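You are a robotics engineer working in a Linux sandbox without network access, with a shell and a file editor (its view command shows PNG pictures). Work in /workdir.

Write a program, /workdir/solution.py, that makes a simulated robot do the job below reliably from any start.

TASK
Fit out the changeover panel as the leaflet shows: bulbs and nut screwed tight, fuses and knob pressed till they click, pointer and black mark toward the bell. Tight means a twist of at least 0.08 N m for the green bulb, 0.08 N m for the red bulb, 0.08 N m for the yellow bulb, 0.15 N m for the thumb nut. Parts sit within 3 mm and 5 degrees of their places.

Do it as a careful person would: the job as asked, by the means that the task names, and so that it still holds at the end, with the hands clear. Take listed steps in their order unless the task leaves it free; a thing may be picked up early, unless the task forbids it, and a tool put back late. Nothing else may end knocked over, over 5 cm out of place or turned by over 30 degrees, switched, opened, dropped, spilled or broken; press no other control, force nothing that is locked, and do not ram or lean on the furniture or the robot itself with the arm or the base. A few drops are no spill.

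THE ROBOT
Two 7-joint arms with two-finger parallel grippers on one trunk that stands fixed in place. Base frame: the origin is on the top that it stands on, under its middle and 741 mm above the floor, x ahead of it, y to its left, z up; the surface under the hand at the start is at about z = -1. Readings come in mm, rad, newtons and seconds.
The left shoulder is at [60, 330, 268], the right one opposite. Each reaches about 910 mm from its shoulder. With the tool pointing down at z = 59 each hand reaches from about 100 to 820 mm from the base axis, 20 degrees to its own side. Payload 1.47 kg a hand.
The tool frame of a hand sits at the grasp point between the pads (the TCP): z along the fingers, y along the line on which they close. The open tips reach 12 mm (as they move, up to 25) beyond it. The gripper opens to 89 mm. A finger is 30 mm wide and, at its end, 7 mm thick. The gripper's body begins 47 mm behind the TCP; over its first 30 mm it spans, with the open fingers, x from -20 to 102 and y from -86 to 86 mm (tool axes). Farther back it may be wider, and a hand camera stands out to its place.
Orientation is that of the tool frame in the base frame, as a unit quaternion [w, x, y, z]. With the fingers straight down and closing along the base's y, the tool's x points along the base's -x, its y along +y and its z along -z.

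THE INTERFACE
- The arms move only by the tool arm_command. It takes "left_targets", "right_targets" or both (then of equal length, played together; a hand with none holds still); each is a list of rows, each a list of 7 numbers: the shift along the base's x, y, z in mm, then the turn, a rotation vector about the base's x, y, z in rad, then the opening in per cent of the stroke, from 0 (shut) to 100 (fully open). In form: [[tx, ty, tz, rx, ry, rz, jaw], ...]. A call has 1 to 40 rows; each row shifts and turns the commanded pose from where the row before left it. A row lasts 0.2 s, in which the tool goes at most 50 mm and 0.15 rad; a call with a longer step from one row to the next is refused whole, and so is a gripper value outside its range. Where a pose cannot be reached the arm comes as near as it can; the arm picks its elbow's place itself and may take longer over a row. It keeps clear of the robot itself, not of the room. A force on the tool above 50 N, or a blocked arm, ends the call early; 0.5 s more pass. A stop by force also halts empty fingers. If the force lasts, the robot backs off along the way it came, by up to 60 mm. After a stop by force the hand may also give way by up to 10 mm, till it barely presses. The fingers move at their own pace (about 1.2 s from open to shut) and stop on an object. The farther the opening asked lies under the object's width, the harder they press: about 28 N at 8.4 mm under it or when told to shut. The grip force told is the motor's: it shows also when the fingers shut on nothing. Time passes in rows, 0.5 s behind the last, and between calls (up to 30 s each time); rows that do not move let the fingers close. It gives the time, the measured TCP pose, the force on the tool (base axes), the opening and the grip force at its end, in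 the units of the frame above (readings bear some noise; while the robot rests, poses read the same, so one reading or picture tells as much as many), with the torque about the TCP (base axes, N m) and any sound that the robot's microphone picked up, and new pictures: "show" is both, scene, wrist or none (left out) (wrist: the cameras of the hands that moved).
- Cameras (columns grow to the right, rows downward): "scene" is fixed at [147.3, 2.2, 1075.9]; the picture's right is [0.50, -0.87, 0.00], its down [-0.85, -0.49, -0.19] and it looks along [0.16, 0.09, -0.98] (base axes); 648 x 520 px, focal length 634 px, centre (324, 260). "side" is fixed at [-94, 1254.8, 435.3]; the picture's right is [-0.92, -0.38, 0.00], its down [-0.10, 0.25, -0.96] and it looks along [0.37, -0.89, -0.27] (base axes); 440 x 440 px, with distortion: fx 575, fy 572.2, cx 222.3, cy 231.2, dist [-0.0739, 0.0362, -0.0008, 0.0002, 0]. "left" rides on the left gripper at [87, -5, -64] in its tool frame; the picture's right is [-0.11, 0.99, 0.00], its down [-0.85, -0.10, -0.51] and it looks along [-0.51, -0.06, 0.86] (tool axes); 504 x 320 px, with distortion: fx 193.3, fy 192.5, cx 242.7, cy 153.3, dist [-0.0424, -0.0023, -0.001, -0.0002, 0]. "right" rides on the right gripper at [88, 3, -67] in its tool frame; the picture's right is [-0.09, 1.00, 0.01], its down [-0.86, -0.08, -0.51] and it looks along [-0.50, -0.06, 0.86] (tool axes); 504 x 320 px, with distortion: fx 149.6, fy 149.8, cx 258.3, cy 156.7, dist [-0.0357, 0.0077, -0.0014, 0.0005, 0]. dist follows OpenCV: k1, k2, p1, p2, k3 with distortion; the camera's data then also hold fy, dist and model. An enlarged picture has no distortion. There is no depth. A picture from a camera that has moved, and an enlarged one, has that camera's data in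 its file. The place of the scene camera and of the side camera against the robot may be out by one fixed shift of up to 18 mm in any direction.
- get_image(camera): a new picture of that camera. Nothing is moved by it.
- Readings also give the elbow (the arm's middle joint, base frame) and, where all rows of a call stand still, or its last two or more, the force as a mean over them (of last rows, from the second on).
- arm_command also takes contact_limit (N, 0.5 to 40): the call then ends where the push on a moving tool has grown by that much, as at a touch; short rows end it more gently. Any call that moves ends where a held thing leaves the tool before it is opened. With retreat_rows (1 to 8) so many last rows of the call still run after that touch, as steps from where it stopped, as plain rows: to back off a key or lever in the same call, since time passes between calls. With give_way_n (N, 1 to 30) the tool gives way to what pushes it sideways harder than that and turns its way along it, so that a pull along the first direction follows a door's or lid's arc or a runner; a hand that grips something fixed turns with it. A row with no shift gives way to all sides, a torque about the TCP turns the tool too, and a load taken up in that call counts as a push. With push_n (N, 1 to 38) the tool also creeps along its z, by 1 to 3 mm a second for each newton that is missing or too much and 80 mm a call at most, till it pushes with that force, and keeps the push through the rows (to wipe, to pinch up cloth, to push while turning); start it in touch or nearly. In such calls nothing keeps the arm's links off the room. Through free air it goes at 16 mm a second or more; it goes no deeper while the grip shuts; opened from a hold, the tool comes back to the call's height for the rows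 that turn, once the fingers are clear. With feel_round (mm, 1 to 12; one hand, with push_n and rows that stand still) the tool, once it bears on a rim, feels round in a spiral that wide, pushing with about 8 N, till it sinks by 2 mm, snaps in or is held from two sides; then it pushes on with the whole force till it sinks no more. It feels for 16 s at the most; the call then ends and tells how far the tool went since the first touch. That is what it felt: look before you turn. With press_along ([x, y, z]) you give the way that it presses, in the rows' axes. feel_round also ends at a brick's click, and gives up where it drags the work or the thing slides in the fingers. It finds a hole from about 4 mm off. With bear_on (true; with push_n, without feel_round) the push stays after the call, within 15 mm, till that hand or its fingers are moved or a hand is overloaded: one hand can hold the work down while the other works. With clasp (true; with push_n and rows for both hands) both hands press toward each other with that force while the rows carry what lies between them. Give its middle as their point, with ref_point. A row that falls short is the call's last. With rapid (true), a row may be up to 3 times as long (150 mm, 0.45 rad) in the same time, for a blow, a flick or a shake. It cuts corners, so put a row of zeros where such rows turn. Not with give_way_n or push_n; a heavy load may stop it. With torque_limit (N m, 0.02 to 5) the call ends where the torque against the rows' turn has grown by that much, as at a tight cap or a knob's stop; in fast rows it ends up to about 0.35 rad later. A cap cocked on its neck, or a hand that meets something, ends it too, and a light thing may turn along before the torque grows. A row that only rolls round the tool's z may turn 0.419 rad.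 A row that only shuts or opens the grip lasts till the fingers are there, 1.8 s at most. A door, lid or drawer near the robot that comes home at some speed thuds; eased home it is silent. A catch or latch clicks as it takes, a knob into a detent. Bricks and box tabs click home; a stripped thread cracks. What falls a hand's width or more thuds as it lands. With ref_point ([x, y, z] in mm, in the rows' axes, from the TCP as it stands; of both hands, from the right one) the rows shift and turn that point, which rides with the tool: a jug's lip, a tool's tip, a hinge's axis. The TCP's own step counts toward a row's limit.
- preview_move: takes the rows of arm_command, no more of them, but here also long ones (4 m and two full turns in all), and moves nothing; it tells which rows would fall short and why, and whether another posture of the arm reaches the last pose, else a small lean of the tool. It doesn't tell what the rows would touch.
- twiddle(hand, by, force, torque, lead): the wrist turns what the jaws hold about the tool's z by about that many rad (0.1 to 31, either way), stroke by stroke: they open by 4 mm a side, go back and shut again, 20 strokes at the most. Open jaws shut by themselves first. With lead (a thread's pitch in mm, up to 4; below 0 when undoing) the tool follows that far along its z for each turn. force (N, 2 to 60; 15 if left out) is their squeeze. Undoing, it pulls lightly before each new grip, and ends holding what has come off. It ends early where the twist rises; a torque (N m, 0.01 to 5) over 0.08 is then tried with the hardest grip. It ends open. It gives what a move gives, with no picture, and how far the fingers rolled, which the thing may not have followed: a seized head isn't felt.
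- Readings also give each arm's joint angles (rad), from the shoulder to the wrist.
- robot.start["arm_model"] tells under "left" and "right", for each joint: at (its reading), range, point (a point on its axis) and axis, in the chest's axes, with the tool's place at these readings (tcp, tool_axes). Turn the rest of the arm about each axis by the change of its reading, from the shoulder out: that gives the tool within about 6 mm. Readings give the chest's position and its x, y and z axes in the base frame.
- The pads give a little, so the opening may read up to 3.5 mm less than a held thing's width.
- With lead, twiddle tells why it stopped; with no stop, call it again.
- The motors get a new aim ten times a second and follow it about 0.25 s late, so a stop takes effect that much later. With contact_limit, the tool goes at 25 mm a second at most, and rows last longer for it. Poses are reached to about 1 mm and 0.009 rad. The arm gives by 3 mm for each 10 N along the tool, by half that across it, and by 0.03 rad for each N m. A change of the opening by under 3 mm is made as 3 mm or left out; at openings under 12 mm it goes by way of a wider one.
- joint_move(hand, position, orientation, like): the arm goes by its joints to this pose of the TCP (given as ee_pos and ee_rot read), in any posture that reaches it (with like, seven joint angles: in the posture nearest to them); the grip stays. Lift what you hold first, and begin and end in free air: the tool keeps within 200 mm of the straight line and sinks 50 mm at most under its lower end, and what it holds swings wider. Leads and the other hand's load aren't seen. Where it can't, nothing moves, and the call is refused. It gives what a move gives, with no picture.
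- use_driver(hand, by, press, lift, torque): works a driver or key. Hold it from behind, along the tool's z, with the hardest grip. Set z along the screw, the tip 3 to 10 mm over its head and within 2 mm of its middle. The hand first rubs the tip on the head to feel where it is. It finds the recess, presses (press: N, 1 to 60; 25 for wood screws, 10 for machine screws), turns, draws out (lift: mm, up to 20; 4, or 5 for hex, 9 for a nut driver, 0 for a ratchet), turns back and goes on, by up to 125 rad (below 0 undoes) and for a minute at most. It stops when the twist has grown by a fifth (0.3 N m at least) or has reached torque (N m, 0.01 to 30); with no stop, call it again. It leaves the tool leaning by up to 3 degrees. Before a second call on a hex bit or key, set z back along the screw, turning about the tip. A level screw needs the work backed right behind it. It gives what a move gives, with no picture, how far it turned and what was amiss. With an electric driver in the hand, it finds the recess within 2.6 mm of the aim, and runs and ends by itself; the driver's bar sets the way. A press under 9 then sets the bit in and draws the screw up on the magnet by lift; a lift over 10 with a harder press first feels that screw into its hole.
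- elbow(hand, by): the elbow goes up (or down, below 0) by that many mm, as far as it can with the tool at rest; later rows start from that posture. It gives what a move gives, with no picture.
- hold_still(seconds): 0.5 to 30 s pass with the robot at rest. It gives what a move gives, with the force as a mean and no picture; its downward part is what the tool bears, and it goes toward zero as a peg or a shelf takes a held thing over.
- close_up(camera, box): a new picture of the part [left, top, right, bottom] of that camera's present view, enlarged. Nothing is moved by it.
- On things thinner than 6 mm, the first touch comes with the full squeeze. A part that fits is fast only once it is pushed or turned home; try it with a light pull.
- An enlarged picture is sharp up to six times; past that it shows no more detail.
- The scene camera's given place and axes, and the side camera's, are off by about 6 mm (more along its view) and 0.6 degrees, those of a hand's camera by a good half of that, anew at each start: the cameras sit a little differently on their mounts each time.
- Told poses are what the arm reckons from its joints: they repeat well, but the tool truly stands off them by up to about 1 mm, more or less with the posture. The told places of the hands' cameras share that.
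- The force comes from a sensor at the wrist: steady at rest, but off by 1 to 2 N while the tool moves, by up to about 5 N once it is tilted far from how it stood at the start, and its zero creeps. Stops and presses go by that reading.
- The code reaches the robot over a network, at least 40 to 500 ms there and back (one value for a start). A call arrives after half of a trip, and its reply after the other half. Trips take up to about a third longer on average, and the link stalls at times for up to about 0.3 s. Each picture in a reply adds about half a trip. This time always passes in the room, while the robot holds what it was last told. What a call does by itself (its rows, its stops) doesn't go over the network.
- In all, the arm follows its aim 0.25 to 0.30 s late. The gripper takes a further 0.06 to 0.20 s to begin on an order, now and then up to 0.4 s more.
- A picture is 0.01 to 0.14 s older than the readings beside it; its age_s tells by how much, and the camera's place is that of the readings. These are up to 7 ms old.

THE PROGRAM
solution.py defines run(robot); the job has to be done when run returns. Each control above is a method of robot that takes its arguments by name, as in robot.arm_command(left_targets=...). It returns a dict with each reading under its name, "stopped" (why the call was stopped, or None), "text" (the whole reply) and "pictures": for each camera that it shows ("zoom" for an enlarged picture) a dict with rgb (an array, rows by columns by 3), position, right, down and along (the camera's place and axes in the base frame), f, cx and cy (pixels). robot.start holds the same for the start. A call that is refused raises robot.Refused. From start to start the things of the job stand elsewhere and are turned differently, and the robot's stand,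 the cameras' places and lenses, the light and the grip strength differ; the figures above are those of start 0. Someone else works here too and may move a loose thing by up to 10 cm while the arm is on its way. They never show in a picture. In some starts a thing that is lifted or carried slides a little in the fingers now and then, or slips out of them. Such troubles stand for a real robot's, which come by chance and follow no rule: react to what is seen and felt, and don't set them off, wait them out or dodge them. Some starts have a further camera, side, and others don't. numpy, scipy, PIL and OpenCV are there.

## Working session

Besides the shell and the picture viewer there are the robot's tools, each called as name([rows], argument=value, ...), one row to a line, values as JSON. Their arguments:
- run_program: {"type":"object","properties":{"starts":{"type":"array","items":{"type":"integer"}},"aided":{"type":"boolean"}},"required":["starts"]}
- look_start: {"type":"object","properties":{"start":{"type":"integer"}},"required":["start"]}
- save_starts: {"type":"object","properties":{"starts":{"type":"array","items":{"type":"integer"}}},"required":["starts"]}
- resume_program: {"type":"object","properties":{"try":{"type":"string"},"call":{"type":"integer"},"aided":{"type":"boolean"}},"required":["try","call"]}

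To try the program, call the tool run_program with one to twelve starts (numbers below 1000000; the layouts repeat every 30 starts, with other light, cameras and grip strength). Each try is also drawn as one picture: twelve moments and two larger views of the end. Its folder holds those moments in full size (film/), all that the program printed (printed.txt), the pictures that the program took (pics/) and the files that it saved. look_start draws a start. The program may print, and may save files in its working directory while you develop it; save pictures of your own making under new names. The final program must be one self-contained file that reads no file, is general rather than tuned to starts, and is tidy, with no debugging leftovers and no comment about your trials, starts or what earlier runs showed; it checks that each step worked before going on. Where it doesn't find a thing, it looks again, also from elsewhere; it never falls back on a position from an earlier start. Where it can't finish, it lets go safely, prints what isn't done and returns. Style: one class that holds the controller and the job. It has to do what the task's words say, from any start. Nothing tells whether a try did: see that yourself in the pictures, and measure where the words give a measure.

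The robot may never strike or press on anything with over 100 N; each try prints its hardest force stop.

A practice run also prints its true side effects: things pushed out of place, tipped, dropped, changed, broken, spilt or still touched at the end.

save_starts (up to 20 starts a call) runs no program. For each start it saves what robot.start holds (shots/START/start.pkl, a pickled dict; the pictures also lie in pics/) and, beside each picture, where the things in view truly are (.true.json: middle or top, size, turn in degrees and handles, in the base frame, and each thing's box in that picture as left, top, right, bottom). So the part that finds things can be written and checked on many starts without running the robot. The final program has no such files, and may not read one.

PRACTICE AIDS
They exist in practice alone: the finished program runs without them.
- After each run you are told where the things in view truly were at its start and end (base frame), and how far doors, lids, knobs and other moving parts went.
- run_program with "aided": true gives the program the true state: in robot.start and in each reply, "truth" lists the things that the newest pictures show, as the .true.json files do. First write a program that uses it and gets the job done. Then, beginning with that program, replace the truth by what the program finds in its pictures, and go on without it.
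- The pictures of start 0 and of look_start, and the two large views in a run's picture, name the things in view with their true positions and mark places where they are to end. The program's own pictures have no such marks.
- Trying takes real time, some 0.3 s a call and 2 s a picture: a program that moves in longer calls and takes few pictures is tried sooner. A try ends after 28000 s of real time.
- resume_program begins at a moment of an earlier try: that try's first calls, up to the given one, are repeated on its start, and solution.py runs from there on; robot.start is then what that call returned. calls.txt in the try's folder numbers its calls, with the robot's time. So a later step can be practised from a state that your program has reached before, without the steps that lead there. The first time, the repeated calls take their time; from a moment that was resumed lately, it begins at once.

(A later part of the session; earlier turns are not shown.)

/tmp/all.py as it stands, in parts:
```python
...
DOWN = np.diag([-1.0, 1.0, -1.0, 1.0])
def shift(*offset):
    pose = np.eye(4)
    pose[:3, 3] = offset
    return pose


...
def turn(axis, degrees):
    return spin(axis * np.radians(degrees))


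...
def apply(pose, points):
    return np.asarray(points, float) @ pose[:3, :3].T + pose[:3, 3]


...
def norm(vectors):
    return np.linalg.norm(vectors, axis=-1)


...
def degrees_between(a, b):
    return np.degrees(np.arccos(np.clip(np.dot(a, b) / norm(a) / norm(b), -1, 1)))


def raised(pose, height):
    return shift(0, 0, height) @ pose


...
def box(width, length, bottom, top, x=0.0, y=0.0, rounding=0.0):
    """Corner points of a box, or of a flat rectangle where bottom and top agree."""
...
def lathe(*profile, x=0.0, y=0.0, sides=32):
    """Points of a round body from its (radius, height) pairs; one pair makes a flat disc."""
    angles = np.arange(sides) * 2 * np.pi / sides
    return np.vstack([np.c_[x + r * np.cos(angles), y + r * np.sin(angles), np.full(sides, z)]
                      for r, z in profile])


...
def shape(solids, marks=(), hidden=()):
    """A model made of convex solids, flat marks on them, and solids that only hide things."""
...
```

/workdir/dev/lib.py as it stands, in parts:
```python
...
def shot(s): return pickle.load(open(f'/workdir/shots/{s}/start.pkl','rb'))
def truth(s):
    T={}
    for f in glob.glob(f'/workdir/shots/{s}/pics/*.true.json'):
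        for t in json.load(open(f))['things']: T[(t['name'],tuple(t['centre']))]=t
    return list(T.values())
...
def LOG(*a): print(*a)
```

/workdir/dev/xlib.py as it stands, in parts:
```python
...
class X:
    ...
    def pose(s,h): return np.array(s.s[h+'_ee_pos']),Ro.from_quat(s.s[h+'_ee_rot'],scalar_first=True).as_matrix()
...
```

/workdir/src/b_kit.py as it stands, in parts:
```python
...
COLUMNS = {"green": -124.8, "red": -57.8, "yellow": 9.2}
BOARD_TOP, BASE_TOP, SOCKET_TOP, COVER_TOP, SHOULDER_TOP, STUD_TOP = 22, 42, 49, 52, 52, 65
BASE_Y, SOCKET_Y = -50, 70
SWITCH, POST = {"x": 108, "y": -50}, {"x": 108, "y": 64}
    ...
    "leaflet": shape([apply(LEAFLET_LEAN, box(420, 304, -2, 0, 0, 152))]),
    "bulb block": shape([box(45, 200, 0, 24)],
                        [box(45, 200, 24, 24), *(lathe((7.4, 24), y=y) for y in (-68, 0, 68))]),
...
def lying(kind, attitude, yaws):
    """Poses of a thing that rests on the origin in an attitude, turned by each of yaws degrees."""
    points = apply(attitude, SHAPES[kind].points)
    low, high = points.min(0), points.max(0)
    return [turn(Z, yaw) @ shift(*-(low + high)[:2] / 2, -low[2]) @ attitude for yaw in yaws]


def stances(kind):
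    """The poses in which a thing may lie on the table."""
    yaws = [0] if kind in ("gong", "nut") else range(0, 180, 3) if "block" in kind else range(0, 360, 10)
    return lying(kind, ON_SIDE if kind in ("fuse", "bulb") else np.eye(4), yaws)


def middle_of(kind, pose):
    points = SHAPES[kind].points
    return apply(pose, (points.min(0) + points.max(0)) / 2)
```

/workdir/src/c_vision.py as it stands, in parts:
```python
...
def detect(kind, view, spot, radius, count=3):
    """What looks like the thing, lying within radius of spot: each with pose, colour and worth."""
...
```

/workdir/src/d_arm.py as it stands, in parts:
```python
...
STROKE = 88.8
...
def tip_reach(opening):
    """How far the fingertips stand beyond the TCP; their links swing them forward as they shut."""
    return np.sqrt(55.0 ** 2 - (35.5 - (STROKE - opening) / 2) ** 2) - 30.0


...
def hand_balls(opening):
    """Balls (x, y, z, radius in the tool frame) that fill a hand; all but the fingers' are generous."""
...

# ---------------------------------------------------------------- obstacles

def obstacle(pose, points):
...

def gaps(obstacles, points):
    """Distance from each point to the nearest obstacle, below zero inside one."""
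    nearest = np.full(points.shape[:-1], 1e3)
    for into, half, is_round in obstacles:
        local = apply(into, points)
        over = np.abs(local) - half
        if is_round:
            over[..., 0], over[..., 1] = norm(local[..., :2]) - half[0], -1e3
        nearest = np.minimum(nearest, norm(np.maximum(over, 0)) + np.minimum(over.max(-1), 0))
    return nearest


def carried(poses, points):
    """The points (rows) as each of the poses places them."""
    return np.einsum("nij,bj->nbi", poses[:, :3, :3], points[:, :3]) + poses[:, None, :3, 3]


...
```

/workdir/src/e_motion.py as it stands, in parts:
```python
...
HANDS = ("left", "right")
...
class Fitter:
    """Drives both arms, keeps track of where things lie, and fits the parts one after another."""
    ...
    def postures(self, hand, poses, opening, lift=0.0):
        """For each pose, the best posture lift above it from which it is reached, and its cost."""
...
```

```bash
cd /workdir && cat src/f_look.py dev/dbg.py dev/e2.py dev/lib.py
```

```text
    # ------------------------------------------------------------ looking

    def camera(self, name):
        return self.carrier(name) @ self.mounts[name]

    def screens(self, camera):
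        solids = hand_screens(self.width(camera)) if camera in HANDS else []
        return [apply(inverse(self.mounts[camera]), solid) for solid in solids]

    def look(self, camera, points, margin=10.0):
        """An enlarged view that takes in the points and margin mm around them."""
        lens, pose = self.lenses[camera], self.camera(camera)
        size = np.array(lens["rgb"].shape[1::-1])
        local = apply(inverse(pose), np.atleast_2d(points))
        depth = np.maximum(local[:, 2:], 20.0)
        pixels = [lens["cx"], lens["cy"]] + lens["f"] * local[:, :2] / depth
        low, high = (pixels - margin * lens["f"] / depth).min(0), (pixels + margin * lens["f"] / depth).max(0)
        half = size / 2 * np.clip(((high - low) / size).max(), 1 / 6, 1)
        middle = np.clip((low + high) / 2, half, size - half)
        frame = np.rint(np.r_[middle - half, middle + half]).astype(int).tolist()
        picture = self.robot.close_up(camera=camera, box=frame)["pictures"]["zoom"]
        return make_view(picture, pose, self.screens(camera))

    def overview(self, camera):
        """A camera's whole view in fine detail, blended from nine enlarged pictures."""
        lens, zoom = self.lenses[camera], 2.6
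        size = np.array(lens["rgb"].shape[1::-1])
        whole = {"f": zoom * lens["f"], "cx": zoom * lens["cx"], "cy": zoom * lens["cy"]}
        total = 0
        for corner in itertools.product((0, 0.5, 1), repeat=2):
            low = np.array(corner) * size * (1 - 1 / zoom)
            frame = np.rint(np.r_[low, low + size / zoom]).astype(int).tolist()
            tile = self.robot.close_up(camera=camera, box=frame)["pictures"]["zoom"]
            scale = whole["f"] / tile["f"]
            offset = [whole[key] - 0.5 - scale * (tile[key] - 0.5) for key in ("cx", "cy")]
            fade = np.outer(*(np.bartlett(count + 2)[1:-1] for count in tile["rgb"].shape[:2]))
            layers = np.dstack([tile["rgb"] * fade[..., None], fade]).astype(np.float32)
            total = total + cv2.warpAffine(layers, np.c_[scale * np.eye(2), offset],
                                           tuple((zoom * size).astype(int)))
        whole["rgb"] = total[..., :3] / (total[..., 3:] + 1e-9)
        return make_view(whole, self.camera(camera), self.screens(camera))

    def viewpoints(self, hand, target, distance, tilts):
        """Tool poses from which the hand's camera faces the target, with their postures and costs."""
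        mount = self.mounts[hand]
        aim = shift(*-(mount[:3, 3] + distance * mount[:3, 2]))
        poses = np.array([shift(*target) @ turn(Z, yaw) @ turn(Y, tilt) @ DOWN @ aim
                          for tilt in tilts for yaw in range(0, 360, 20)])
        postures, costs = self.postures(hand, poses, STROKE)
        return poses, postures, np.where(self.hand_room(poses, STROKE, self.obstacles()) > 30, costs, np.inf)

    def find_panel(self, view):
        """Seeks the panel all over the table's middle; gives its pose, or None."""
        spot = np.array([340, -40, self.table])
        for _, pose in search(SHAPES["panel"], lying("panel", np.eye(4), range(0, 360, 3)), view, spot, 380, 4, 3):
            pose, match = fit_pose(SHAPES["panel"], pose, [view], [20, 20, 25, 0.012, 0.012, 0.1],
                                   (12, 8, 6, 4, 3, 2, 1.5, 1))
            if match > 0.62:
                return pose
        return None

    def find_leaflet(self, view):
        poses = lying("leaflet", np.eye(4), range(-130, -49, 3))
        found = [hit for x in (580, 680) for y in range(-400, 401, 100)
                 for hit in search(SHAPES["leaflet"], poses, view, np.array([x, y, self.table]), 70, 5)]
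        score, pose = max(found, key=lambda hit: hit[0])
        pose, match = fit_pose(SHAPES["leaflet"], pose, [view], [20, 20, 0, 0, 0, 0.1], (15, 10, 6, 4))
        LOG("leaflet", score, match, pose[:3, 3], heading(pose[:, 0]))
        if score > 0.2:
            self.fixtures["leaflet"] = pose

    def calibrate(self, scene):
        """Finds the panel, the table's height and how the three cameras truly sit, from views of the panel."""
        model, seen = SHAPES["panel"], self.fixtures["panel"]
        shots = []
        for hand in HANDS:
            target = middle_of("panel", self.fixtures["panel"])
            poses, postures, costs = self.viewpoints(hand, target, 270, (-5, 35))
            novelty = np.full(len(poses), 1.6)
            for _ in range(4):
                choice = np.argmax(3 * novelty - costs - 0.1 * norm(postures - self.joints(hand)))
                novelty = np.minimum(novelty, [norm(step_to(pose, poses[choice])[3:]) for pose in poses])
                self.travel(hand, postures[choice])
                view = self.look(hand, target, 105)
                panel, match = fit_pose(model, self.fixtures["panel"], [view], [20, 20, 20, 0.01, 0.01, 0.03],
                                        (16, 16, 12, 12, 8, 6, 4, 3, 2, 1.5, 1))
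                LOG("calib", hand, match, panel[:3, 3], costs[choice])
                if match > 0.6:
                    self.fixtures["panel"] = panel
                    shots.append((hand, self.tool(hand), view))
        if any(sum(shot[0] == hand for shot in shots) < 2 for hand in HANDS):
            raise RuntimeError("the hands' cameras do not find the panel")
        panel = self.fixtures["panel"]
        panel = shift(*panel[:3, 3]) @ turn(Z, heading(panel[:, 0]))

        def unpack(steps):
            steps = steps.reshape(-1, 6)
            mounts = {hand: nudged(self.mounts[hand], step) for hand, step in zip(HANDS, steps[1:])}
            return nudged(panel, steps[0]), mounts, steps[3:]

        def sightings(steps):
            pose, mounts, play = unpack(steps)
            return [(model, inverse(nudged(tool, step) @ mounts[hand]) @ pose, view)
                    for (hand, tool, view), step in zip(shots, play)]

        spread = [8, 8, 8, 0, 0, 0.02] + ([4] * 3 + [0.008] * 3) * 2 + ([0.3] * 3 + [0.001] * 3) * len(shots)
        steps, matches = adjust(sightings, spread, (8, 6, 4, 3, 2, 1.5, 1, 1, 0.7))
        LOG("calibrated", steps.reshape(-1, 6) * [1, 1, 1, 1e3, 1e3, 1e3], np.array(matches))
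        self.fixtures["panel"], mounts, _ = unpack(steps)
        self.table = self.fixtures["panel"][2, 3]
        self.mounts.update(mounts, scene=self.fixtures["panel"] @ inverse(seen) @ scene.pose)
        scene.pose = self.mounts["scene"]


import pickle,time,traceback
from PIL import Image
np.set_printoptions(precision=2,suppress=True,linewidth=220)
_LOG=open('log.txt','w'); _F=[None]
def LOG(*a):
    t=_F[0].state['time'] if _F[0] else 0
    print(f'[{t:.0f} c{_N[0]}]',*[f'{x:.2f}' if isinstance(x,(float,np.floating)) else x for x in a],file=_LOG,flush=True)
_N=[0]
def extra(r): return [l for l in r['text'].split('\n') if not l.startswith(('left_','right_','chest','time')) and 'joints allow' not in l]
class Spy:
    def __init__(s,r): s._r=r; s.start=r.start; s.Refused=r.Refused
    def __getattr__(s,n):
        fn=getattr(s._r,n)
        def call(**k):
            _N[0]+=1
            try: r=fn(**k)
            except s.Refused as e: LOG('REFUSED',n,str(e)[:300]); raise
            if n not in('close_up','get_image','preview_move'):
                h=k.get('hand') or ('left' if 'left_targets' in k else 'right')
                o={a:b for a,b in k.items() if a not in('hand','left_targets','right_targets','position','orientation','like','press_along')}
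                if extra(r) or o: LOG('   >',n,h,o,r[h+'_ee_pos'],'F',r[h+'_force'],'T',r[h+'_ft_torque'],'w',r[h+'_grip_width'],r[h+'_finger_force'],extra(r))
            return r
        return call
def tpose(t):
    k={'porcelain fuse':'fuse','switch cover':'cover','bell gong':'gong','pointer knob':'knob','thumb nut':'nut','changeover panel':'panel'}.get(t['name'],'bulb' if t['name'].endswith('bulb') else t['name'])
    return k,np.array(t['centre'])
def DRAW(name,view,*things):
    im=cv2.resize(view.rgb.astype(np.uint8),None,fx=1.5,fy=1.5,interpolation=cv2.INTER_CUBIC)
    for kind,pose in things:
        for p in outline(SHAPES[kind],inverse(view.pose)@pose,view,5).pixels: cv2.circle(im,tuple(int(round(16*(1.5*a+.25))) for a in p),10,(255,0,255),-1,cv2.LINE_AA,4)
    Image.fromarray(im).save(f'v{_N[0]:04d}_{name}.jpg',quality=90)
def run(robot):
    f=Fitter(Spy(robot)); _F[0]=f; t0=time.time()
    for h in HANDS: f.travel(h,PARKED)
    v=f.overview('scene'); f.fixtures['panel']=f.find_panel(v); f.find_leaflet(v)
    f.calibrate(v); f.find_leaflet(v)
    LOG(f.fixtures['panel'][:3,3],heading(f.fixtures['panel'][:,0]),time.time()-t0)
    pickle.dump((f.fixtures,f.mounts,f.table),open('cal.pkl','wb'))
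    h='right'
    # touch the board: height check, and whether rows start from the measured or the commanded pose
    P=f.fixtures['panel']; pose=P@shift(60,10,22+tip_reach(0)+10)@turn(Z,90)@DOWN
    q,c=f.postures(h,pose[None],0,70); f.travel(h,q[0]); f.set_jaws(h,0); f.glide(h,pose); LOG(step_to(pose,f.tool(h))*[1,1,1,1e3,1e3,1e3])
    f.rows(h,np.zeros((2,6))); LOG(step_to(pose,f.tool(h))*[1,1,1,1e3,1e3,1e3])
    for pace in (4,1):
        f.glide(h,raised(pose,-15),pace,contact_limit=3); LOG('touch',f.tool(h)[2,3]-pose[2,3],f.force(h))
        f.rows(h,np.zeros((2,6))); LOG('hold',f.tool(h)[2,3]-pose[2,3],f.force(h))
        for dz in (-1,-1,-1,1,1,1,1,1):
            f.rows(h,[[0,0,dz,0,0,0],[0]*6,[0]*6]); LOG(dz,f.tool(h)[2,3]-pose[2,3],f.force(h))
        f.glide(h,pose); LOG(step_to(pose,f.tool(h))*[1,1,1,1e3,1e3,1e3])
import glob,pickle,json,time,sys
from PIL import Image
open('/tmp/all.py','w').write(''.join(open(_f).read() for _f in sorted(glob.glob('/workdir/src/*.py')))); exec(compile(open('/tmp/all.py').read(),'/tmp/all.py','exec'))
np.set_printoptions(precision=2,suppress=True,linewidth=200)
def shot(s): return pickle.load(open(f'/workdir/shots/{s}/start.pkl','rb'))
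def truth(s):
    T={}
    for f in glob.glob(f'/workdir/shots/{s}/pics/*.true.json'):
        for t in json.load(open(f))['things']: T[(t['name'],tuple(t['centre']))]=t
    return list(T.values())
def dots(im,px,col=(255,0,255),k=1,r=12):
    for p in px: cv2.circle(im,tuple(int(round(16*(k*a+(k-1)/2))) for a in p),r,col,-1,cv2.LINE_AA,4)
    return im
def montage(ims,cols,out):
    ims=list(ims)
    while len(ims)%cols: ims.append(np.zeros_like(ims[0]))
    Image.fromarray(np.vstack([np.hstack(ims[i:i+cols]) for i in range(0,len(ims),cols)])).save(out)
def LOG(*a): print(*a)
```

View /workdir/start0/pics/000_scene.png

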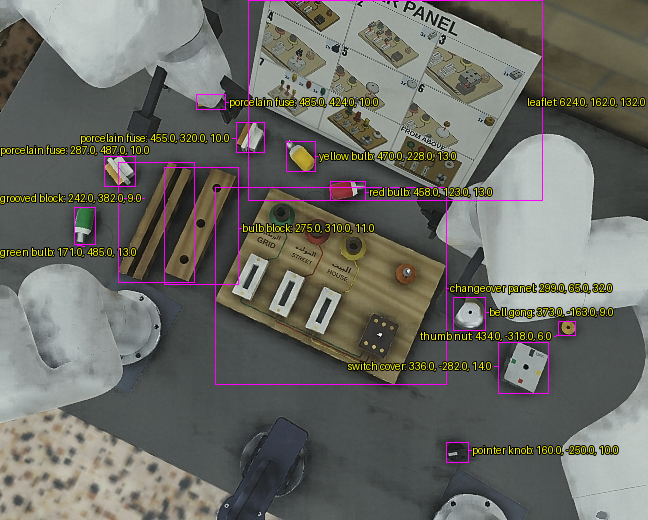

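```bash
cd /workdir && ls runs runs/006_start0 runs/006_start0/* | head -80; ls shots/0 shots/0/pics; python3 -c "
import json
d=json.load(open('shots/0/pics/'+[f for f in __import__('os').listdir('shots/0/pics') if 'scene.true' in f][0]))
for k,v in d.items():
    if k!='things': print(k,v)
for t in d['things']: print(t)
"; cat dev/det.py
```

```text
runs/006_start0/cal.pkl
runs/006_start0/calls.txt
runs/006_start0/film.png
runs/006_start0/log.txt
runs/006_start0/printed.txt
runs/006_start0/solution.py

runs:
002_start0
003_start0
004_start0
005_start13
005_start16
005_start6
006_start0

runs/006_start0:
cal.pkl
calls.txt
film
film.png
log.txt
pics
printed.txt
solution.py

runs/006_start0/film:
00_0s.png
01_6s.png
02_19s.png
03_26s.png
04_33s.png
05_39s.png
06_50s.png
07_56s.png
08_62s.png
09_68s.png
10_79s.png
11_83s.png

runs/006_start0/pics:
000_left.json
000_left.png
000_right.json
000_right.png
000_scene.json
000_scene.png
000_side.json
000_side.png
004_zoom.json
004_zoom.png
005_zoom.json
005_zoom.png
006_zoom.json
006_zoom.png
007_zoom.json
007_zoom.png
008_zoom.json
008_zoom.png
009_zoom.json
009_zoom.png
010_zoom.json
010_zoom.png
011_zoom.json
011_zoom.png
012_zoom.json
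012_zoom.png
015_zoom.json
015_zoom.png
017_zoom.json
017_zoom.png
020_zoom.json
020_zoom.png
023_zoom.json
023_zoom.png
027_zoom.json
027_zoom.png
029_zoom.json
029_zoom.png
032_zoom.json
shots/0:
pics
start.pkl

shots/0/pics:
000_left.json
000_left.png
000_left.true.json
000_right.json
000_right.png
000_right.true.json
000_scene.json
000_scene.png
000_scene.true.json
000_side.json
000_side.png
000_side.true.json
time_s 0.0
{'name': 'changeover panel', 'centre': [299.0, 65.0, 32.0], 'size': [330.0, 220.0, 65.0], 'yaw': -85.0, 'tilt': 0, 'foot_top_z': [-1.0, 64.0], 'box': [215, 187, 446, 384]}
{'name': 'switch cover', 'centre': [336.0, -282.0, 14.0], 'size': [54.0, 66.0, 30.0], 'yaw': -85.0, 'tilt': 0, 'foot_top_z': [-1.0, 29.0], 'box': [498, 342, 548, 393]}
{'name': 'bell gong', 'centre': [373.0, -163.0, 9.0], 'size': [56.0, 56.0, 20.0], 'yaw': -20.0, 'tilt': 0, 'foot_top_z': [-1.0, 19.0], 'box': [453, 297, 485, 330]}
{'name': 'green bulb', 'centre': [171.0, 485.0, 13.0], 'size': [28.0, 28.0, 61.0], 'yaw': 104.0, 'tilt': 90, 'foot_top_z': [-1.0, 27.0], 'box': [74, 207, 95, 244]}
{'name': 'red bulb', 'centre': [458.0, 123.0, 13.0], 'size': [28.0, 28.0, 61.0], 'yaw': 81.0, 'tilt': 90, 'foot_top_z': [-1.0, 27.0], 'box': [330, 181, 365, 200]}
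{'name': 'yellow bulb', 'centre': [470.0, 228.0, 13.0], 'size': [28.0, 28.0, 61.0], 'yaw': -108.0, 'tilt': 90, 'foot_top_z': [-1.0, 27.0], 'box': [286, 141, 315, 171]}
{'name': 'porcelain fuse', 'centre': [287.0, 487.0, 10.0], 'size': [22.0, 52.0, 36.0], 'yaw': -21.0, 'tilt': 90, 'foot_top_z': [-1.0, 21.0], 'box': [104, 156, 135, 186]}
{'name': 'porcelain fuse', 'centre': [455.0, 320.0, 10.0], 'size': [22.0, 52.0, 36.0], 'yaw': -84.0, 'tilt': 90, 'foot_top_z': [-1.0, 21.0], 'box': [236, 122, 264, 152]}
{'name': 'porcelain fuse', 'centre': [485.0, 424.0, 10.0], 'size': [22.0, 52.0, 36.0], 'yaw': 40.0, 'tilt': 90, 'foot_top_z': [-1.0, 21.0], 'box': [196, 94, 225, 109]}
{'name': 'pointer knob', 'centre': [160.0, -250.0, 10.0], 'size': [30.0, 32.0, 21.0], 'yaw': 38.0, 'tilt': 0, 'foot_top_z': [-1.0, 20.0], 'box': [446, 442, 468, 462]}
{'name': 'thumb nut', 'centre': [434.0, -318.0, 6.0], 'size': [23.0, 22.0, 14.0], 'yaw': -46.0, 'tilt': 0, 'foot_top_z': [-1.0, 13.0], 'box': [558, 321, 575, 335]}
{'name': 'bulb block', 'centre': [275.0, 310.0, 11.0], 'size': [45.0, 200.0, 24.0], 'yaw': -82.0, 'tilt': 0, 'foot_top_z': [-1.0, 23.0], 'box': [164, 167, 238, 284]}
{'name': 'grooved block', 'centre': [242.0, 382.0, 9.0], 'size': [44.0, 210.0, 19.0], 'yaw': -82.0, 'tilt': 0, 'foot_top_z': [-1.0, 18.0], 'box': [118, 162, 194, 282]}
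{'name': 'leaflet', 'centre': [624.0, 162.0, 132.0], 'size': [420.0, 193.0, 265.0], 'yaw': -87.0, 'tilt': 0, 'foot_top_z': [-1.0, 264.0], 'box': [248, 0, 542, 200]}
{'name': 'istikan tea glass', 'centre': [571.0, 607.0, 44.0], 'size': [49.0, 49.0, 83.0], 'yaw': -29.0, 'tilt': 0, 'foot_top_z': [3.0, 86.0]}
exec(open('dev/lib.py').read())
KN={'porcelain fuse':'fuse','switch cover':'cover','bell gong':'gong','pointer knob':'knob','thumb nut':'nut','green bulb':'bulb','red bulb':'bulb','yellow bulb':'bulb','bulb block':'bulb block','grooved block':'grooved block'}
for fn in sorted(glob.glob('runs/005*/over.pkl')):
    s=int(fn.split('start')[1].split('/')[0]); o=pickle.load(open(fn,'rb')); v=make_view(o,o['pose']); T=truth(s); t0=time.time()
    tp=[t for t in T if 'panel' in t['name']][0]; tz=tp['foot_top_z'][0]
    c=search(SHAPES['panel'],lying('panel',np.eye(4),range(0,360,3)),v,np.array([340,-40,-5]),330,4,2)
    print(s,[(round(a,2),b[:2,3],heading(b[:,0])) for a,b in c],tp['centre'],tp['yaw'],time.time()-t0)
    P,m=fit_pose(SHAPES['panel'],c[0][1],[v],[20,20,25,.012,.012,.1],(12,8,6,4,3,2,1.5,1)); print(P[:3,3],m,time.time()-t0)
    v.pose=shift(*tp['centre'][:2],tz)@turn(Z,tp['yaw'])@inverse(P)@v.pose
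    tl=[t for t in T if 'leaf' in t['name']][0]
    c=max((r for y in range(-300,301,100) for r in search(SHAPES['leaflet'],lying('leaflet',np.eye(4),range(-120,-59,3)),v,np.array([630,y,tz]),80,5)),key=lambda r:r[0])
    L,m=fit_pose(SHAPES['leaflet'],c[1],[v],[20,20,0,0,0,.1],(15,10,6,4,2)); print('leaf',c[0],apply(L,[0,20,0]),heading(L[:,0]),m,tl['centre'],tl['yaw'],time.time()-t0)
    for kind in set(KN.values()):
        R=[]
        for x in (150,480):
            for y in (-540,-180,180,540):
                R+=detect(kind,v,np.array([x,y,tz]),190,4)
        out=[]
        for m,p,sc in sorted(R,key=lambda r:-r[0])[:7]:
            c=middle_of(kind,p); d=min([norm(c[:2]-t['centre'][:2]) for t in T if KN.get(t['name'])==kind])
            g=table_grey(v,np.r_[c[:2],tz]); tm=max(tint_match(kind,col,p,v,g) for col in COLUMNS)
            out.append(f"{m:.2f}/{sc:.2f}/{tm:.1f} "+(f"d{d:.1f}" if d<10 else f"X{c[:2].round()}"))
        print(kind,' | '.join(out))
    print(time.time()-t0)
```

```bash
cd /workdir && cat > dev/t.py <<'E'
exec(open('dev/lib.py').read())
for s in range(20):
    T=truth(s)
    kn=('fuse','bulb','cover','gong','knob','nut','panel','block','leaflet')
    cl=[t for t in T if not any(k in t['name'] for k in kn)]
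    parts=[t for t in T if any(t['name'].endswith(k) for k in kn[:6])]
    print(s,len(parts),[(t['name'][:12],t['centre'],t['size'],int(min(norm(np.array(p['centre'][:2])-t['centre'][:2]) for p in parts))) for t in cl])
print(shot(0)['arm_model']['right']['range'])
E
python3 dev/t.py; tail -45 runs/006_start0/log.txt | cut -c1-250
```

```text
0 10 [('istikan tea ', [571.0, 607.0, 44.0], [49.0, 49.0, 83.0], 202)]
1 10 [('broad beans ', [801.0, -577.0, 48.0], [74.0, 74.0, 108.0], 336)]
2 10 [('broad beans ', [730.0, -497.0, 50.0], [74.0, 74.0, 108.0], 460)]
3 10 [('istikan tea ', [659.0, 539.0, 45.0], [49.0, 49.0, 83.0], 174), ('blue-rimmed ', [659.0, 539.0, 9.0], [104.0, 104.0, 19.0], 174)]
4 10 []
5 10 []
6 10 []
7 10 [('istikan tea ', [555.0, 440.0, 39.0], [49.0, 49.0, 83.0], 191), ('blue-rimmed ', [555.0, 440.0, 3.0], [104.0, 104.0, 19.0], 191)]
8 10 [('istikan tea ', [625.0, 385.0, 39.0], [49.0, 49.0, 83.0], 250), ('blue-rimmed ', [625.0, 385.0, 3.0], [104.0, 104.0, 19.0], 250)]
9 10 [('istikan tea ', [675.0, 402.0, 42.0], [49.0, 49.0, 83.0], 204)]
10 10 []
11 10 [('broad beans ', [736.0, -555.0, 53.0], [74.0, 74.0, 108.0], 330)]
12 10 []
13 10 []
14 10 []
15 10 []
16 10 []
17 10 []
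18 10 []
19 10 []
[[-3.05433, 3.05433], [-2.02458, 2.05949], [-3.05433, 3.05433], [-0.05236, 3.15905], [-3.05433, 3.05433], [-1.65806, 3.10669], [-3.05433, 3.05433]]
[19 c17] calib left 0.90 [299.89  66.04  -3.77] 0.33
[26 c19] calib left 0.90 [296.17  64.59  -2.67] 0.22
[33 c22] calib right 0.91 [295.27  65.4    1.58] 0.12
[36 c24] calib right 0.90 [299.5   68.12   1.46] 0.12
[39 c26] calib right 0.90 [301.95  63.45   1.85] 0.14
[45 c28] calib right 0.88 [299.51  62.76   3.27] 0.33
[45 c28] calibrated [[-0.72  2.02 -4.17  0.    0.    7.27]
 [ 0.38 -3.12 -2.12 -8.17 -5.6   1.07]
 [-3.92  1.68  2.19  2.27  5.16 -6.69]
 [-0.04  0.24 -0.06  1.26  1.09 -1.32]
 [ 0.13  0.12 -0.01  0.45 -0.38  0.51]
 [-0.25 -0.12  0.02  0.48  1.57  0.7 ]
 [-0.12  0.3   0.09  0.71 -0.12 -0.36]
 [ 0.02 -0.21  0.1  -0.14 -0.03 -0.1 ]
 [ 0.2  -0.1   0.19  0.53 -0.18  0.07]
 [ 0.03 -0.14 -0.15 -0.65  0.22 -0.25]
 [ 0.04 -0.08 -0.18  0.54 -0.5   0.41]] [0.88 0.9  0.91 0.91 0.91 0.9  0.9  0.89]
[45 c28] leaflet 0.50 0.65 [604.51 161.44   0.1 ] -87.40
[45 c28] [298.79  64.78  -0.9 ] -84.69 53.34
[54 c31] [-0.2   0.04 -0.18 -0.28  5.99  1.36]
[55 c32] [-0.2  -0.06  0.32  1.81  4.09  1.36]
[55 c33]    > arm_command right {'contact_limit': 3} [314.6, 6.5, 45.3] F [0.3, -0.1, 1.2] T [0.04, 0.03, 0.0] w 0.00 22.90 ["stopped in row 4 (right hand): the force on the tool changed by as much as was asked; the commanded pose now lies on the row
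[56 c33] touch -10.08 [ 0.3 -0.1  1.2]
[57 c34] hold -10.08 [ 0.2 -0.2  0.6]
[58 c35] -1 -10.08 [-0.6 -1.3  2.9]
[60 c36] -1 -10.08 [-1.2 -1.9  5.5]
[61 c37] -1 -10.08 [-2.2 -3.2  7.7]
[62 c38] 1 -10.08 [-1.3 -1.8  5.3]
[63 c39] 1 -10.08 [-0.5 -1.   3.2]
[65 c40] 1 -10.08 [0.3 0.  0.8]
[66 c41] 1 -8.88 [ 0.1 -0.2  0.5]
[67 c42] 1 -7.78 [ 0.4 -0.3  0.5]
[68 c43] [ 0.4  -0.06  0.62  2.18 -3.9  -4.63]
[68 c44]    > arm_command right {'contact_limit': 3} [313.9, 6.2, 45.3] F [0.1, -0.4, 1.1] T [-0.01, 0.06, 0.01] w 0.00 22.50 ["stopped in row 13 (right hand): the force on the tool changed by as much as was asked; the commanded pose now lies on the 
[71 c44] touch -10.08 [ 0.1 -0.4  1.1]
[72 c45] hold -10.08 [ 0.4 -0.1  0.2]
[73 c46] -1 -10.08 [-0.5 -1.   2.9]
[74 c47] -1 -10.08 [-1.4 -2.1  6.2]
[76 c48] -1 -10.08 [-1.8 -3.   8.1]
[77 c49] 1 -10.08 [ 0.2 -1.   4.3]
[78 c50] 1 -10.08 [1.5 0.5 2.6]
[79 c51] 1 -9.98 [-0.1 -0.4  0. ]
[81 c52] 1 -9.08 [ 0.1 -0.1  0.3]
[82 c53] 1 -8.08 [ 0.3 -0.1  0. ]
[83 c54] [-0.    0.34  0.62  0.09 -2.    5.35]
```

```bash
cd /workdir && python3 -c "
import pickle,numpy as np
from PIL import Image
o=pickle.load(open('runs/005_start16/over.pkl','rb'))
Image.fromarray(o['rgb'].astype(np.uint8)).resize((1263,1014)).save('/tmp/a.png')"
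```

```text
(no output)
```

View /tmp/a.png

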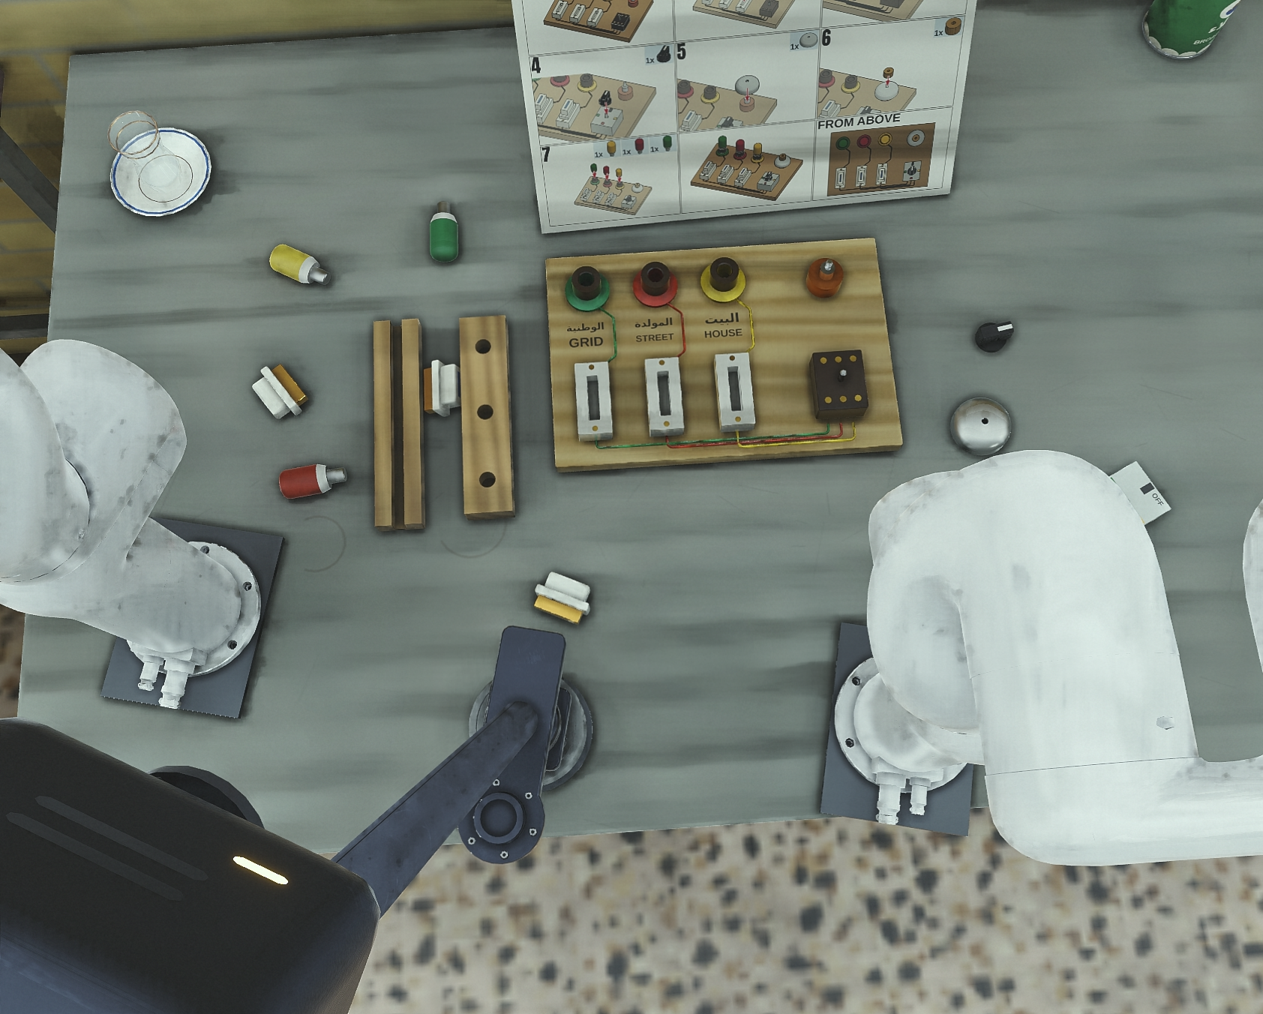

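```bash
cd /workdir && python3 - <<'E'
import re
s=open('src/b_kit.py').read()
s=s.replace('''    "bulb block": shape(''','''    "tea glass": shape([lathe((30, 0), (52, 19))], [lathe((52, 19))], [lathe((25, 0), (25, 90))]),
    "tin": shape([lathe((37, 0), (37, 108))], [lathe((37, 108))]),
    "bulb block": shape(''')
s+='''

def seat(kind, x, y, z, yaws, colour=None):
    """A part's place on the panel, with each pose in which it fits there."""
    return SimpleNamespace(kind=kind, colour=colour, name=" ".join(filter(None, (colour, kind))),
                           poses=np.array([shift(x, y, z) @ turn(Z, yaw) for yaw in yaws]))


ANY_WAY = range(0, 360, 15)
SEATS = [*(seat("fuse", x, BASE_Y, 30, (0, 180)) for x in COLUMNS.values()),
         seat("cover", **SWITCH, z=BOARD_TOP, yaws=[0]),
         seat("knob", **SWITCH, z=COVER_TOP, yaws=[0]),
         seat("gong", **POST, z=35, yaws=ANY_WAY),
         seat("nut", **POST, z=55, yaws=ANY_WAY),
         *(seat("bulb", x, SOCKET_Y, 34, ANY_WAY, colour) for colour, x in COLUMNS.items())]


def grip(frames, width, face, avoid=None):
    """A way to pinch a part along the y of each frame: pads on the face and off what is wider.

    Both are given as (half width, bottom, top) in the frame's x and z.
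    """
    def spread(half, bottom, top):
        return np.array([(x, 0, z) for x in np.linspace(-half, half, 7) for z in np.linspace(bottom, top, 7)])

    return SimpleNamespace(frames=frames, width=width, face=spread(*face), avoid=avoid and spread(*avoid))


def endwise(length):
    return [shift(0, 0, length / 2) @ turn(X, way) for way in (90, -90)]


ALONG, ACROSS, AROUND = ([turn(Z, yaw) for yaw in yaws] for yaws in ((0, 180), (90, 270), ANY_WAY))
GRIPS = {
    "fuse": [grip(ALONG, 40, (7, 25, 35), (11, 0, 20)), grip(ALONG, 52, (10, 13, 19)),
             grip(ACROSS, 16, (10, 23, 35), (26, 0, 20)), grip(endwise(36), 36, (4, -10, 10))],
    "cover": [grip(ALONG, 66, (10, 13, 29)), grip(ACROSS, 54, (10, 13, 29))],
    "knob": [grip(ACROSS, 12, (10, 9, 20), (15, 0, 5)), grip(ALONG, 32, (5, 6, 20))],
    "gong": [grip(AROUND, 56, (0, 4, 10))],
    "nut": [grip(AROUND, 22.5, (0, 4, 14))],
    "bulb": [grip(AROUND, 28, (0, 28, 50)), grip(endwise(61), 61, (3, -3, 3))],
}
'''
open('src/b_kit.py','w').write(s)

s=open('src/d_arm.py').read()
s=s.replace('''# ---------------------------------------------------------------- obstacles
''','''def pinches(way, attitude):
    """Tool poses of one attitude that pinch a grip's face, in the grip's frame, and the cost of each."""
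    face = way.face @ attitude[:3, :3]
    aside, deep = (grid.reshape(-1, 1) for grid in np.mgrid[-12:12.1:1.5, 4:34:1.0])
    across, tip = face[:, 0].mean() + aside, face[:, 2].min() + deep

    def inside(points):
        return np.minimum(15 - np.abs(points[:, 0] - across), tip - points[:, 2])

    firmness = np.clip(inside(face) / 4, 0, 1).mean(1)
    usable = (firmness > 0.05) & (tip[:, 0] < face[:, 2].max() + 8)
    if way.avoid is not None:
        usable &= inside(way.avoid @ attitude[:3, :3]).max(1) < -1.2
    poses = np.tile(attitude, (len(tip), 1, 1))
    poses[:, :3, 3] = apply(attitude, np.c_[across, 0 * tip, tip - tip_reach(way.width)])
    return poses[usable], 0.01 * np.abs(aside[usable, 0]) - 0.6 * np.log(firmness[usable])


# ---------------------------------------------------------------- obstacles
''')
s=s.replace('''    """Distance from each point to the nearest obstacle, below zero inside one."""
    nearest = np.full(points.shape[:-1], 1e3)
    for into, half, is_round in obstacles:
''','''    """Distance from each point to the nearest obstacle, up to far; below zero inside one."""
    nearest = np.full(points.shape[:-1], float(far))
    flat = points.reshape(-1, 3)
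    middle = flat.mean(0)
    extent = norm(flat - middle).max()
    for into, half, is_round in obstacles:
        if norm(np.maximum(np.abs(apply(into, middle)) - half, 0)) > extent + far:
            continue
''').replace('def gaps(obstacles, points):','def gaps(obstacles, points, far=150):')
open('src/d_arm.py','w').write(s)
E
cat > src/g_plan.py <<'E'
    # ------------------------------------------------------------ keeping track of things

    def missing(self):
        """Kind and colour of each thing whose whereabouts are unknown."""
        wanted = [(place.kind, place.colour) for place in SEATS] + [("bulb block", None), ("grooved block", None)]
        for part in self.parts:
            wanted.remove((part.kind, part.colour))
        return wanted

    def take_stock(self, view, spots, radius):
        """Takes note of the missing things that the view shows around the spots."""
        found = [thing for kind in sorted({kind for kind, _ in self.missing()}) for spot in spots
                 for thing in detect(kind, view, np.r_[spot[:2], self.table], radius, 4)]
        for thing in sorted(found, key=lambda thing: -thing.worth):
            if (thing.worth > 1.1 and (thing.kind, thing.colour) in self.missing()
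                    and gaps(self.obstacles(), middle_of(thing.kind, thing.pose)) > 4):
                LOG("found", thing.kind, thing.colour, thing.worth, middle_of(thing.kind, thing.pose))
                self.parts.append(thing)

    def find_clutter(self, view):
        for kind in ("tea glass", "tin"):
            found = [thing for y in (-600, -400, 400, 600) for x in (580, 780)
                     for thing in detect(kind, view, np.array([x, y, self.table]), 110, 1)]
            best = max(found, key=lambda thing: thing.worth, default=None)
            LOG(kind, best and (best.worth, best.pose[:3, 3]))
            if best and best.worth > 0.8:
                self.fixtures[kind] = best.pose

    # ------------------------------------------------------------ planning a pick

    def tip_room(self, poses, opening, obstacles):
        """How far the fingers' ends stay from the obstacles at each pose."""
        balls = hand_balls(opening)
        balls = balls[balls[:, 3] < 7]
        return (gaps(obstacles, carried(poses, balls), 15) - balls[:, 3]).min(1)

    def holds(self, part, goals, obstacles):
        """For each attitude that suits both the part's pose and a goal, the best pinch.

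        Gives the tool's poses in the part's frame, the widths, the openings to come with and the costs.
        """
        found = []
        for way in GRIPS[part.kind]:
            corners = box(30, way.width + 14, *[tip_reach(way.width)] * 2)
            for tilt, frame in itertools.product(range(-180, 180, 5), way.frames):
                attitude = turn(Y, tilt) @ DOWN
                ends = np.array([part.pose, goals[0]]) @ frame
                leans = [degrees_between((end @ attitude)[:3, 2], -Z) for end in ends]
                is_upright = abs(leans[0] - leans[1]) < 5 and abs(leans[1] - abs(tilt)) < 5 and part.pose[2, 2] > 0.9
                if max(leans) > 66 or np.abs(ends[:, 2, 1]).max() > 0.4 or is_upright and (tilt % 15 or abs(tilt) > 45):
                    continue
                poses, costs = pinches(way, attitude)
                clear = np.all([carried(end @ poses, corners)[..., 2].min(1) > self.table + 1.5 for end in ends], 0)
                if not clear.any():
                    continue
                poses, costs = poses[clear], costs[clear]
                choices = []
                for gap in (9, 5, 2.5):
                    opening = min(way.width + 2 * gap, STROKE)
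                    room = np.min([self.tip_room(ends[0] @ poses, opening, obstacles),
                                   self.tip_room(ends[0] @ poses, way.width, obstacles),
                                   self.tip_room(ends[1] @ poses, way.width + 4, obstacles)], 0)
                    total = costs + np.where(room > 1, 2 * np.exp(-room / 2), np.inf) + 2 * np.exp(-gap / 2)
                    choices.append((total.min(), opening, total.argmin()))
                    if room[costs.argmin()] > 5:
                        break
                cost, opening, best = min(choices)
                if cost < np.inf:
                    cost += (np.square(leans).sum() / 80 ** 2) + 3 * np.abs(ends[:, 2, 1]).sum()
                    found.append((frame @ poses[best], way.width, opening, cost))
        return found

    def plan(self, part, goals):
        """The best way to take the part from where it lies to one of the goal poses, or None."""
        obstacles = self.obstacles([part])
        holds = []
        for hold, width, opening, cost in self.holds(part, goals, obstacles):
            cost += self.body_cost((part.pose @ hold)[None], opening, obstacles)[0]
            if cost < np.inf:
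                holds.append(SimpleNamespace(hold=hold, width=width, opening=opening, cost=cost))
        plans = []
        for hand in HANDS if holds else ():
            _, costs = self.postures(hand, part.pose @ np.array([way.hold for way in holds]), STROKE, HOVER)
            costs += [way.cost for way in holds]
            order = [k for k in np.argsort(costs)[:max(12, 60 // len(goals))] if costs[k] < np.inf]
            if not order:
                continue
            ends = np.concatenate([goals @ holds[k].hold for k in order])
            totals = np.concatenate([costs[k] + self.body_cost(goals @ holds[k].hold, holds[k].width + 10, obstacles)
                                     for k in order])
            totals += self.postures(hand, ends, STROKE, HOVER)[1]
            best, goal = divmod(totals.argmin(), len(goals))
            plans.append(SimpleNamespace(**{**vars(holds[order[best]]), "cost": totals.min()},
                                         hand=hand, goal=goal))
        best = min(plans, key=lambda plan: plan.cost, default=None)
        return best if best and best.cost < np.inf else None

    def body_cost(self, poses, opening, obstacles):
        """Grows as the hand behind its fingertips comes near to things, on its way down to each pose."""
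        balls = hand_balls(opening)
        balls = balls[balls[:, 3] > 7]
        centres = np.concatenate([carried(raised(poses, lift), balls) for lift in (0, HOVER / 2, HOVER)], 1)
        room = (np.minimum(gaps(obstacles, centres), centres[..., 2] - self.table) - np.tile(balls[:, 3], 3)).min(1)
        return np.where(room > 2, np.exp(-np.abs(room) / 8), np.inf)

E
sed -i 's/^PARKED = \(.*\)$/PARKED = \1\nHOVER = 70.0/' src/e_motion.py
sed -i 's/yaws = \[0\] if kind in ("gong", "nut")/yaws = [0] if kind in ("gong", "nut", "tin", "tea glass")/' src/b_kit.py
cat >> dev/lib.py <<'E'
KN={'porcelain fuse':'fuse','switch cover':'cover','bell gong':'gong','pointer knob':'knob','thumb nut':'nut','green bulb':'bulb','red bulb':'bulb','yellow bulb':'bulb','bulb block':'bulb block','grooved block':'grooved block'}
def world(s):
    "an offline Fitter that knows the truth of start s"
    f=Fitter(SimpleNamespace(start=shot(s))); T=truth(s)
    tp=[t for t in T if 'panel' in t['name']][0]; f.table=tz=tp['foot_top_z'][0]
    f.fixtures['panel']=shift(*tp['centre'][:2],tz)@turn(Z,tp['yaw'])
    for t in T:
        at=shift(*t['centre'][:2],tz); k=KN.get(t['name'])
        if 'leaf' in t['name']: f.fixtures['leaflet']=at@turn(Z,t['yaw'])@shift(0,-20,0)
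        if 'glass' in t['name']: f.fixtures['tea glass']=at
        if k:
            p=at@lying(k,turn(Y,-t['tilt']),[t['yaw']+180])[0] if k in('fuse','bulb') else at@turn(Z,t['yaw'])
            f.parts.append(SimpleNamespace(kind=k,colour=t['name'].split()[0] if k=='bulb' else None,pose=p,seat=None))
    return f
E
cat > dev/plan.py <<'E'
exec(open('dev/lib.py').read())
for s in map(int,sys.argv[1:]):
    f=world(s); t0=time.time(); out=[]
    for pl in SEATS:
        part=[p for p in f.parts if (p.kind,p.colour)==(pl.kind,pl.colour) and p.seat is None][0]
        goals=f.fixtures['panel']@pl.poses
        t1=time.time(); p=f.plan(part,goals)
        if p: out.append(f"{pl.kind[0]}:{p.hand[0]} {p.cost:.1f} w{p.width:.0f}/{p.opening:.0f} a{degrees_between((part.pose@p.hold)[:3,2],-Z):.0f}{'u' if (part.pose@p.hold)[2,0]>0.01 else 'd'}")
        else: out.append(f"{pl.kind[0]}:NONE{part.pose[:2,3].round()}")
        part.seat=pl; part.pose=goals[0]
    print(s,f'{time.time()-t0:.0f}s',' | '.join(out),flush=True)
E
export OMP_NUM_THREADS=1; (python3 dev/plan.py 0 1 2 3 4 > /tmp/p1 2>&1 & python3 dev/plan.py 5 6 7 8 9 >/tmp/p2 2>&1; wait; cat /tmp/p1 /tmp/p2)
```

```text
0 8s f:l 2.3 w40/58 a30d | f:l 3.2 w40/58 a30d | f:l 2.4 w40/58 a30d | c:l 0.5 w66/84 a0d | k:r 1.9 w32/50 a30d | g:l 0.4 w56/74 a0d | n:r 0.8 w22/40 a0d | b:l 1.6 w28/46 a30d | b:l 1.4 w28/46 a40u | b:l 1.5 w28/46 a35u
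1 7s f:r 2.2 w40/58 a25d | f:r 3.0 w40/58 a25d | f:l 2.9 w40/58 a35d | c:r 0.8 w54/72 a0d | k:r 1.5 w32/50 a30d | g:r 0.6 w56/74 a0d | n:r 0.8 w22/40 a0d | b:r 3.8 w28/46 a33u | b:r 2.1 w28/46 a30u | b:r 2.3 w28/46 a30d
2 8s f:NONE[ 23. 200.] | f:NONE[220. 384.] | f:l 2.9 w40/58 a30d | c:l 0.5 w54/72 a0d | k:l 1.4 w32/50 a15u | g:r 0.8 w56/74 a15d | n:l 1.3 w22/40 a30d | b:NONE[140. -53.] | b:r 1.6 w28/46 a25d | b:l 1.5 w28/46 a40u
3 9s f:l 2.6 w40/58 a30d | f:l 3.1 w40/58 a25d | f:l 2.6 w40/58 a30d | c:l 0.6 w66/84 a0d | k:r 0.8 w12/30 a0d | g:l 0.4 w56/74 a0d | n:l 1.1 w22/40 a15u | b:l 2.0 w28/46 a50u | b:l 1.4 w28/46 a25d | b:l 1.5 w28/46 a40u
4 7s f:l 2.9 w40/58 a30d | f:r 2.5 w40/50 a40u | f:l 3.4 w40/58 a50u | c:r 1.0 w66/84 a15d | k:l 1.5 w32/50 a15u | g:l 0.6 w56/74 a15u | n:r 0.8 w22/40 a0d | b:l 1.4 w28/46 a25d | b:NONE[120. 132.] | b:l 3.3 w28/46 a38d
5 8s f:l 2.2 w40/58 a30d | f:l 3.1 w40/58 a25d | f:l 2.3 w40/58 a30d | c:r 1.3 w54/72 a15d | k:l 0.5 w12/30 a0d | g:l 0.4 w56/74 a0d | n:l 1.1 w22/40 a15u | b:NONE[332. 256.] | b:l 1.6 w28/46 a35u | b:l 3.4 w28/46 a38u
6 7s f:NONE[  59. -150.] | f:l 2.4 w40/58 a35d | f:NONE[130. 167.] | c:r 1.0 w66/84 a0d | k:NONE[ 169. -296.] | g:r 1.9 w56/74 a30d | n:r 0.8 w22/40 a0d | b:r 2.9 w28/46 a30u | b:NONE[431.  77.] | b:NONE[ 467. -170.]
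7 8s f:l 3.8 w40/58 a55u | f:l 3.1 w40/58 a30d | f:l 3.6 w40/58 a35d | c:r 0.9 w66/84 a15u | k:r 1.0 w32/50 a15d | g:l 0.7 w56/74 a15d | n:l 0.7 w22/40 a0d | b:NONE[454. -46.] | b:r 1.4 w28/46 a30d | b:NONE[ 85. 117.]
8 8s f:l 2.5 w40/58 a35d | f:l 2.6 w40/58 a30d | f:r 3.5 w40/58 a25d | c:r 1.4 w66/84 a0d | k:r 0.9 w12/30 a15d | g:r 0.8 w56/74 a0d | n:r 0.9 w22/40 a0d | b:r 1.9 w28/46 a30d | b:r 1.4 w28/46 a30d | b:NONE[325.  85.]
9 7s f:l 2.2 w40/58 a30d | f:l 2.6 w40/58 a40u | f:NONE[500.   1.] | c:l 0.5 w54/72 a0d | k:l 0.5 w12/30 a0d | g:r 0.6 w56/74 a0d | n:l 1.2 w22/40 a15u | b:l 1.6 w28/46 a30d | b:NONE[216. 240.] | b:l 1.6 w28/46 a50u
```

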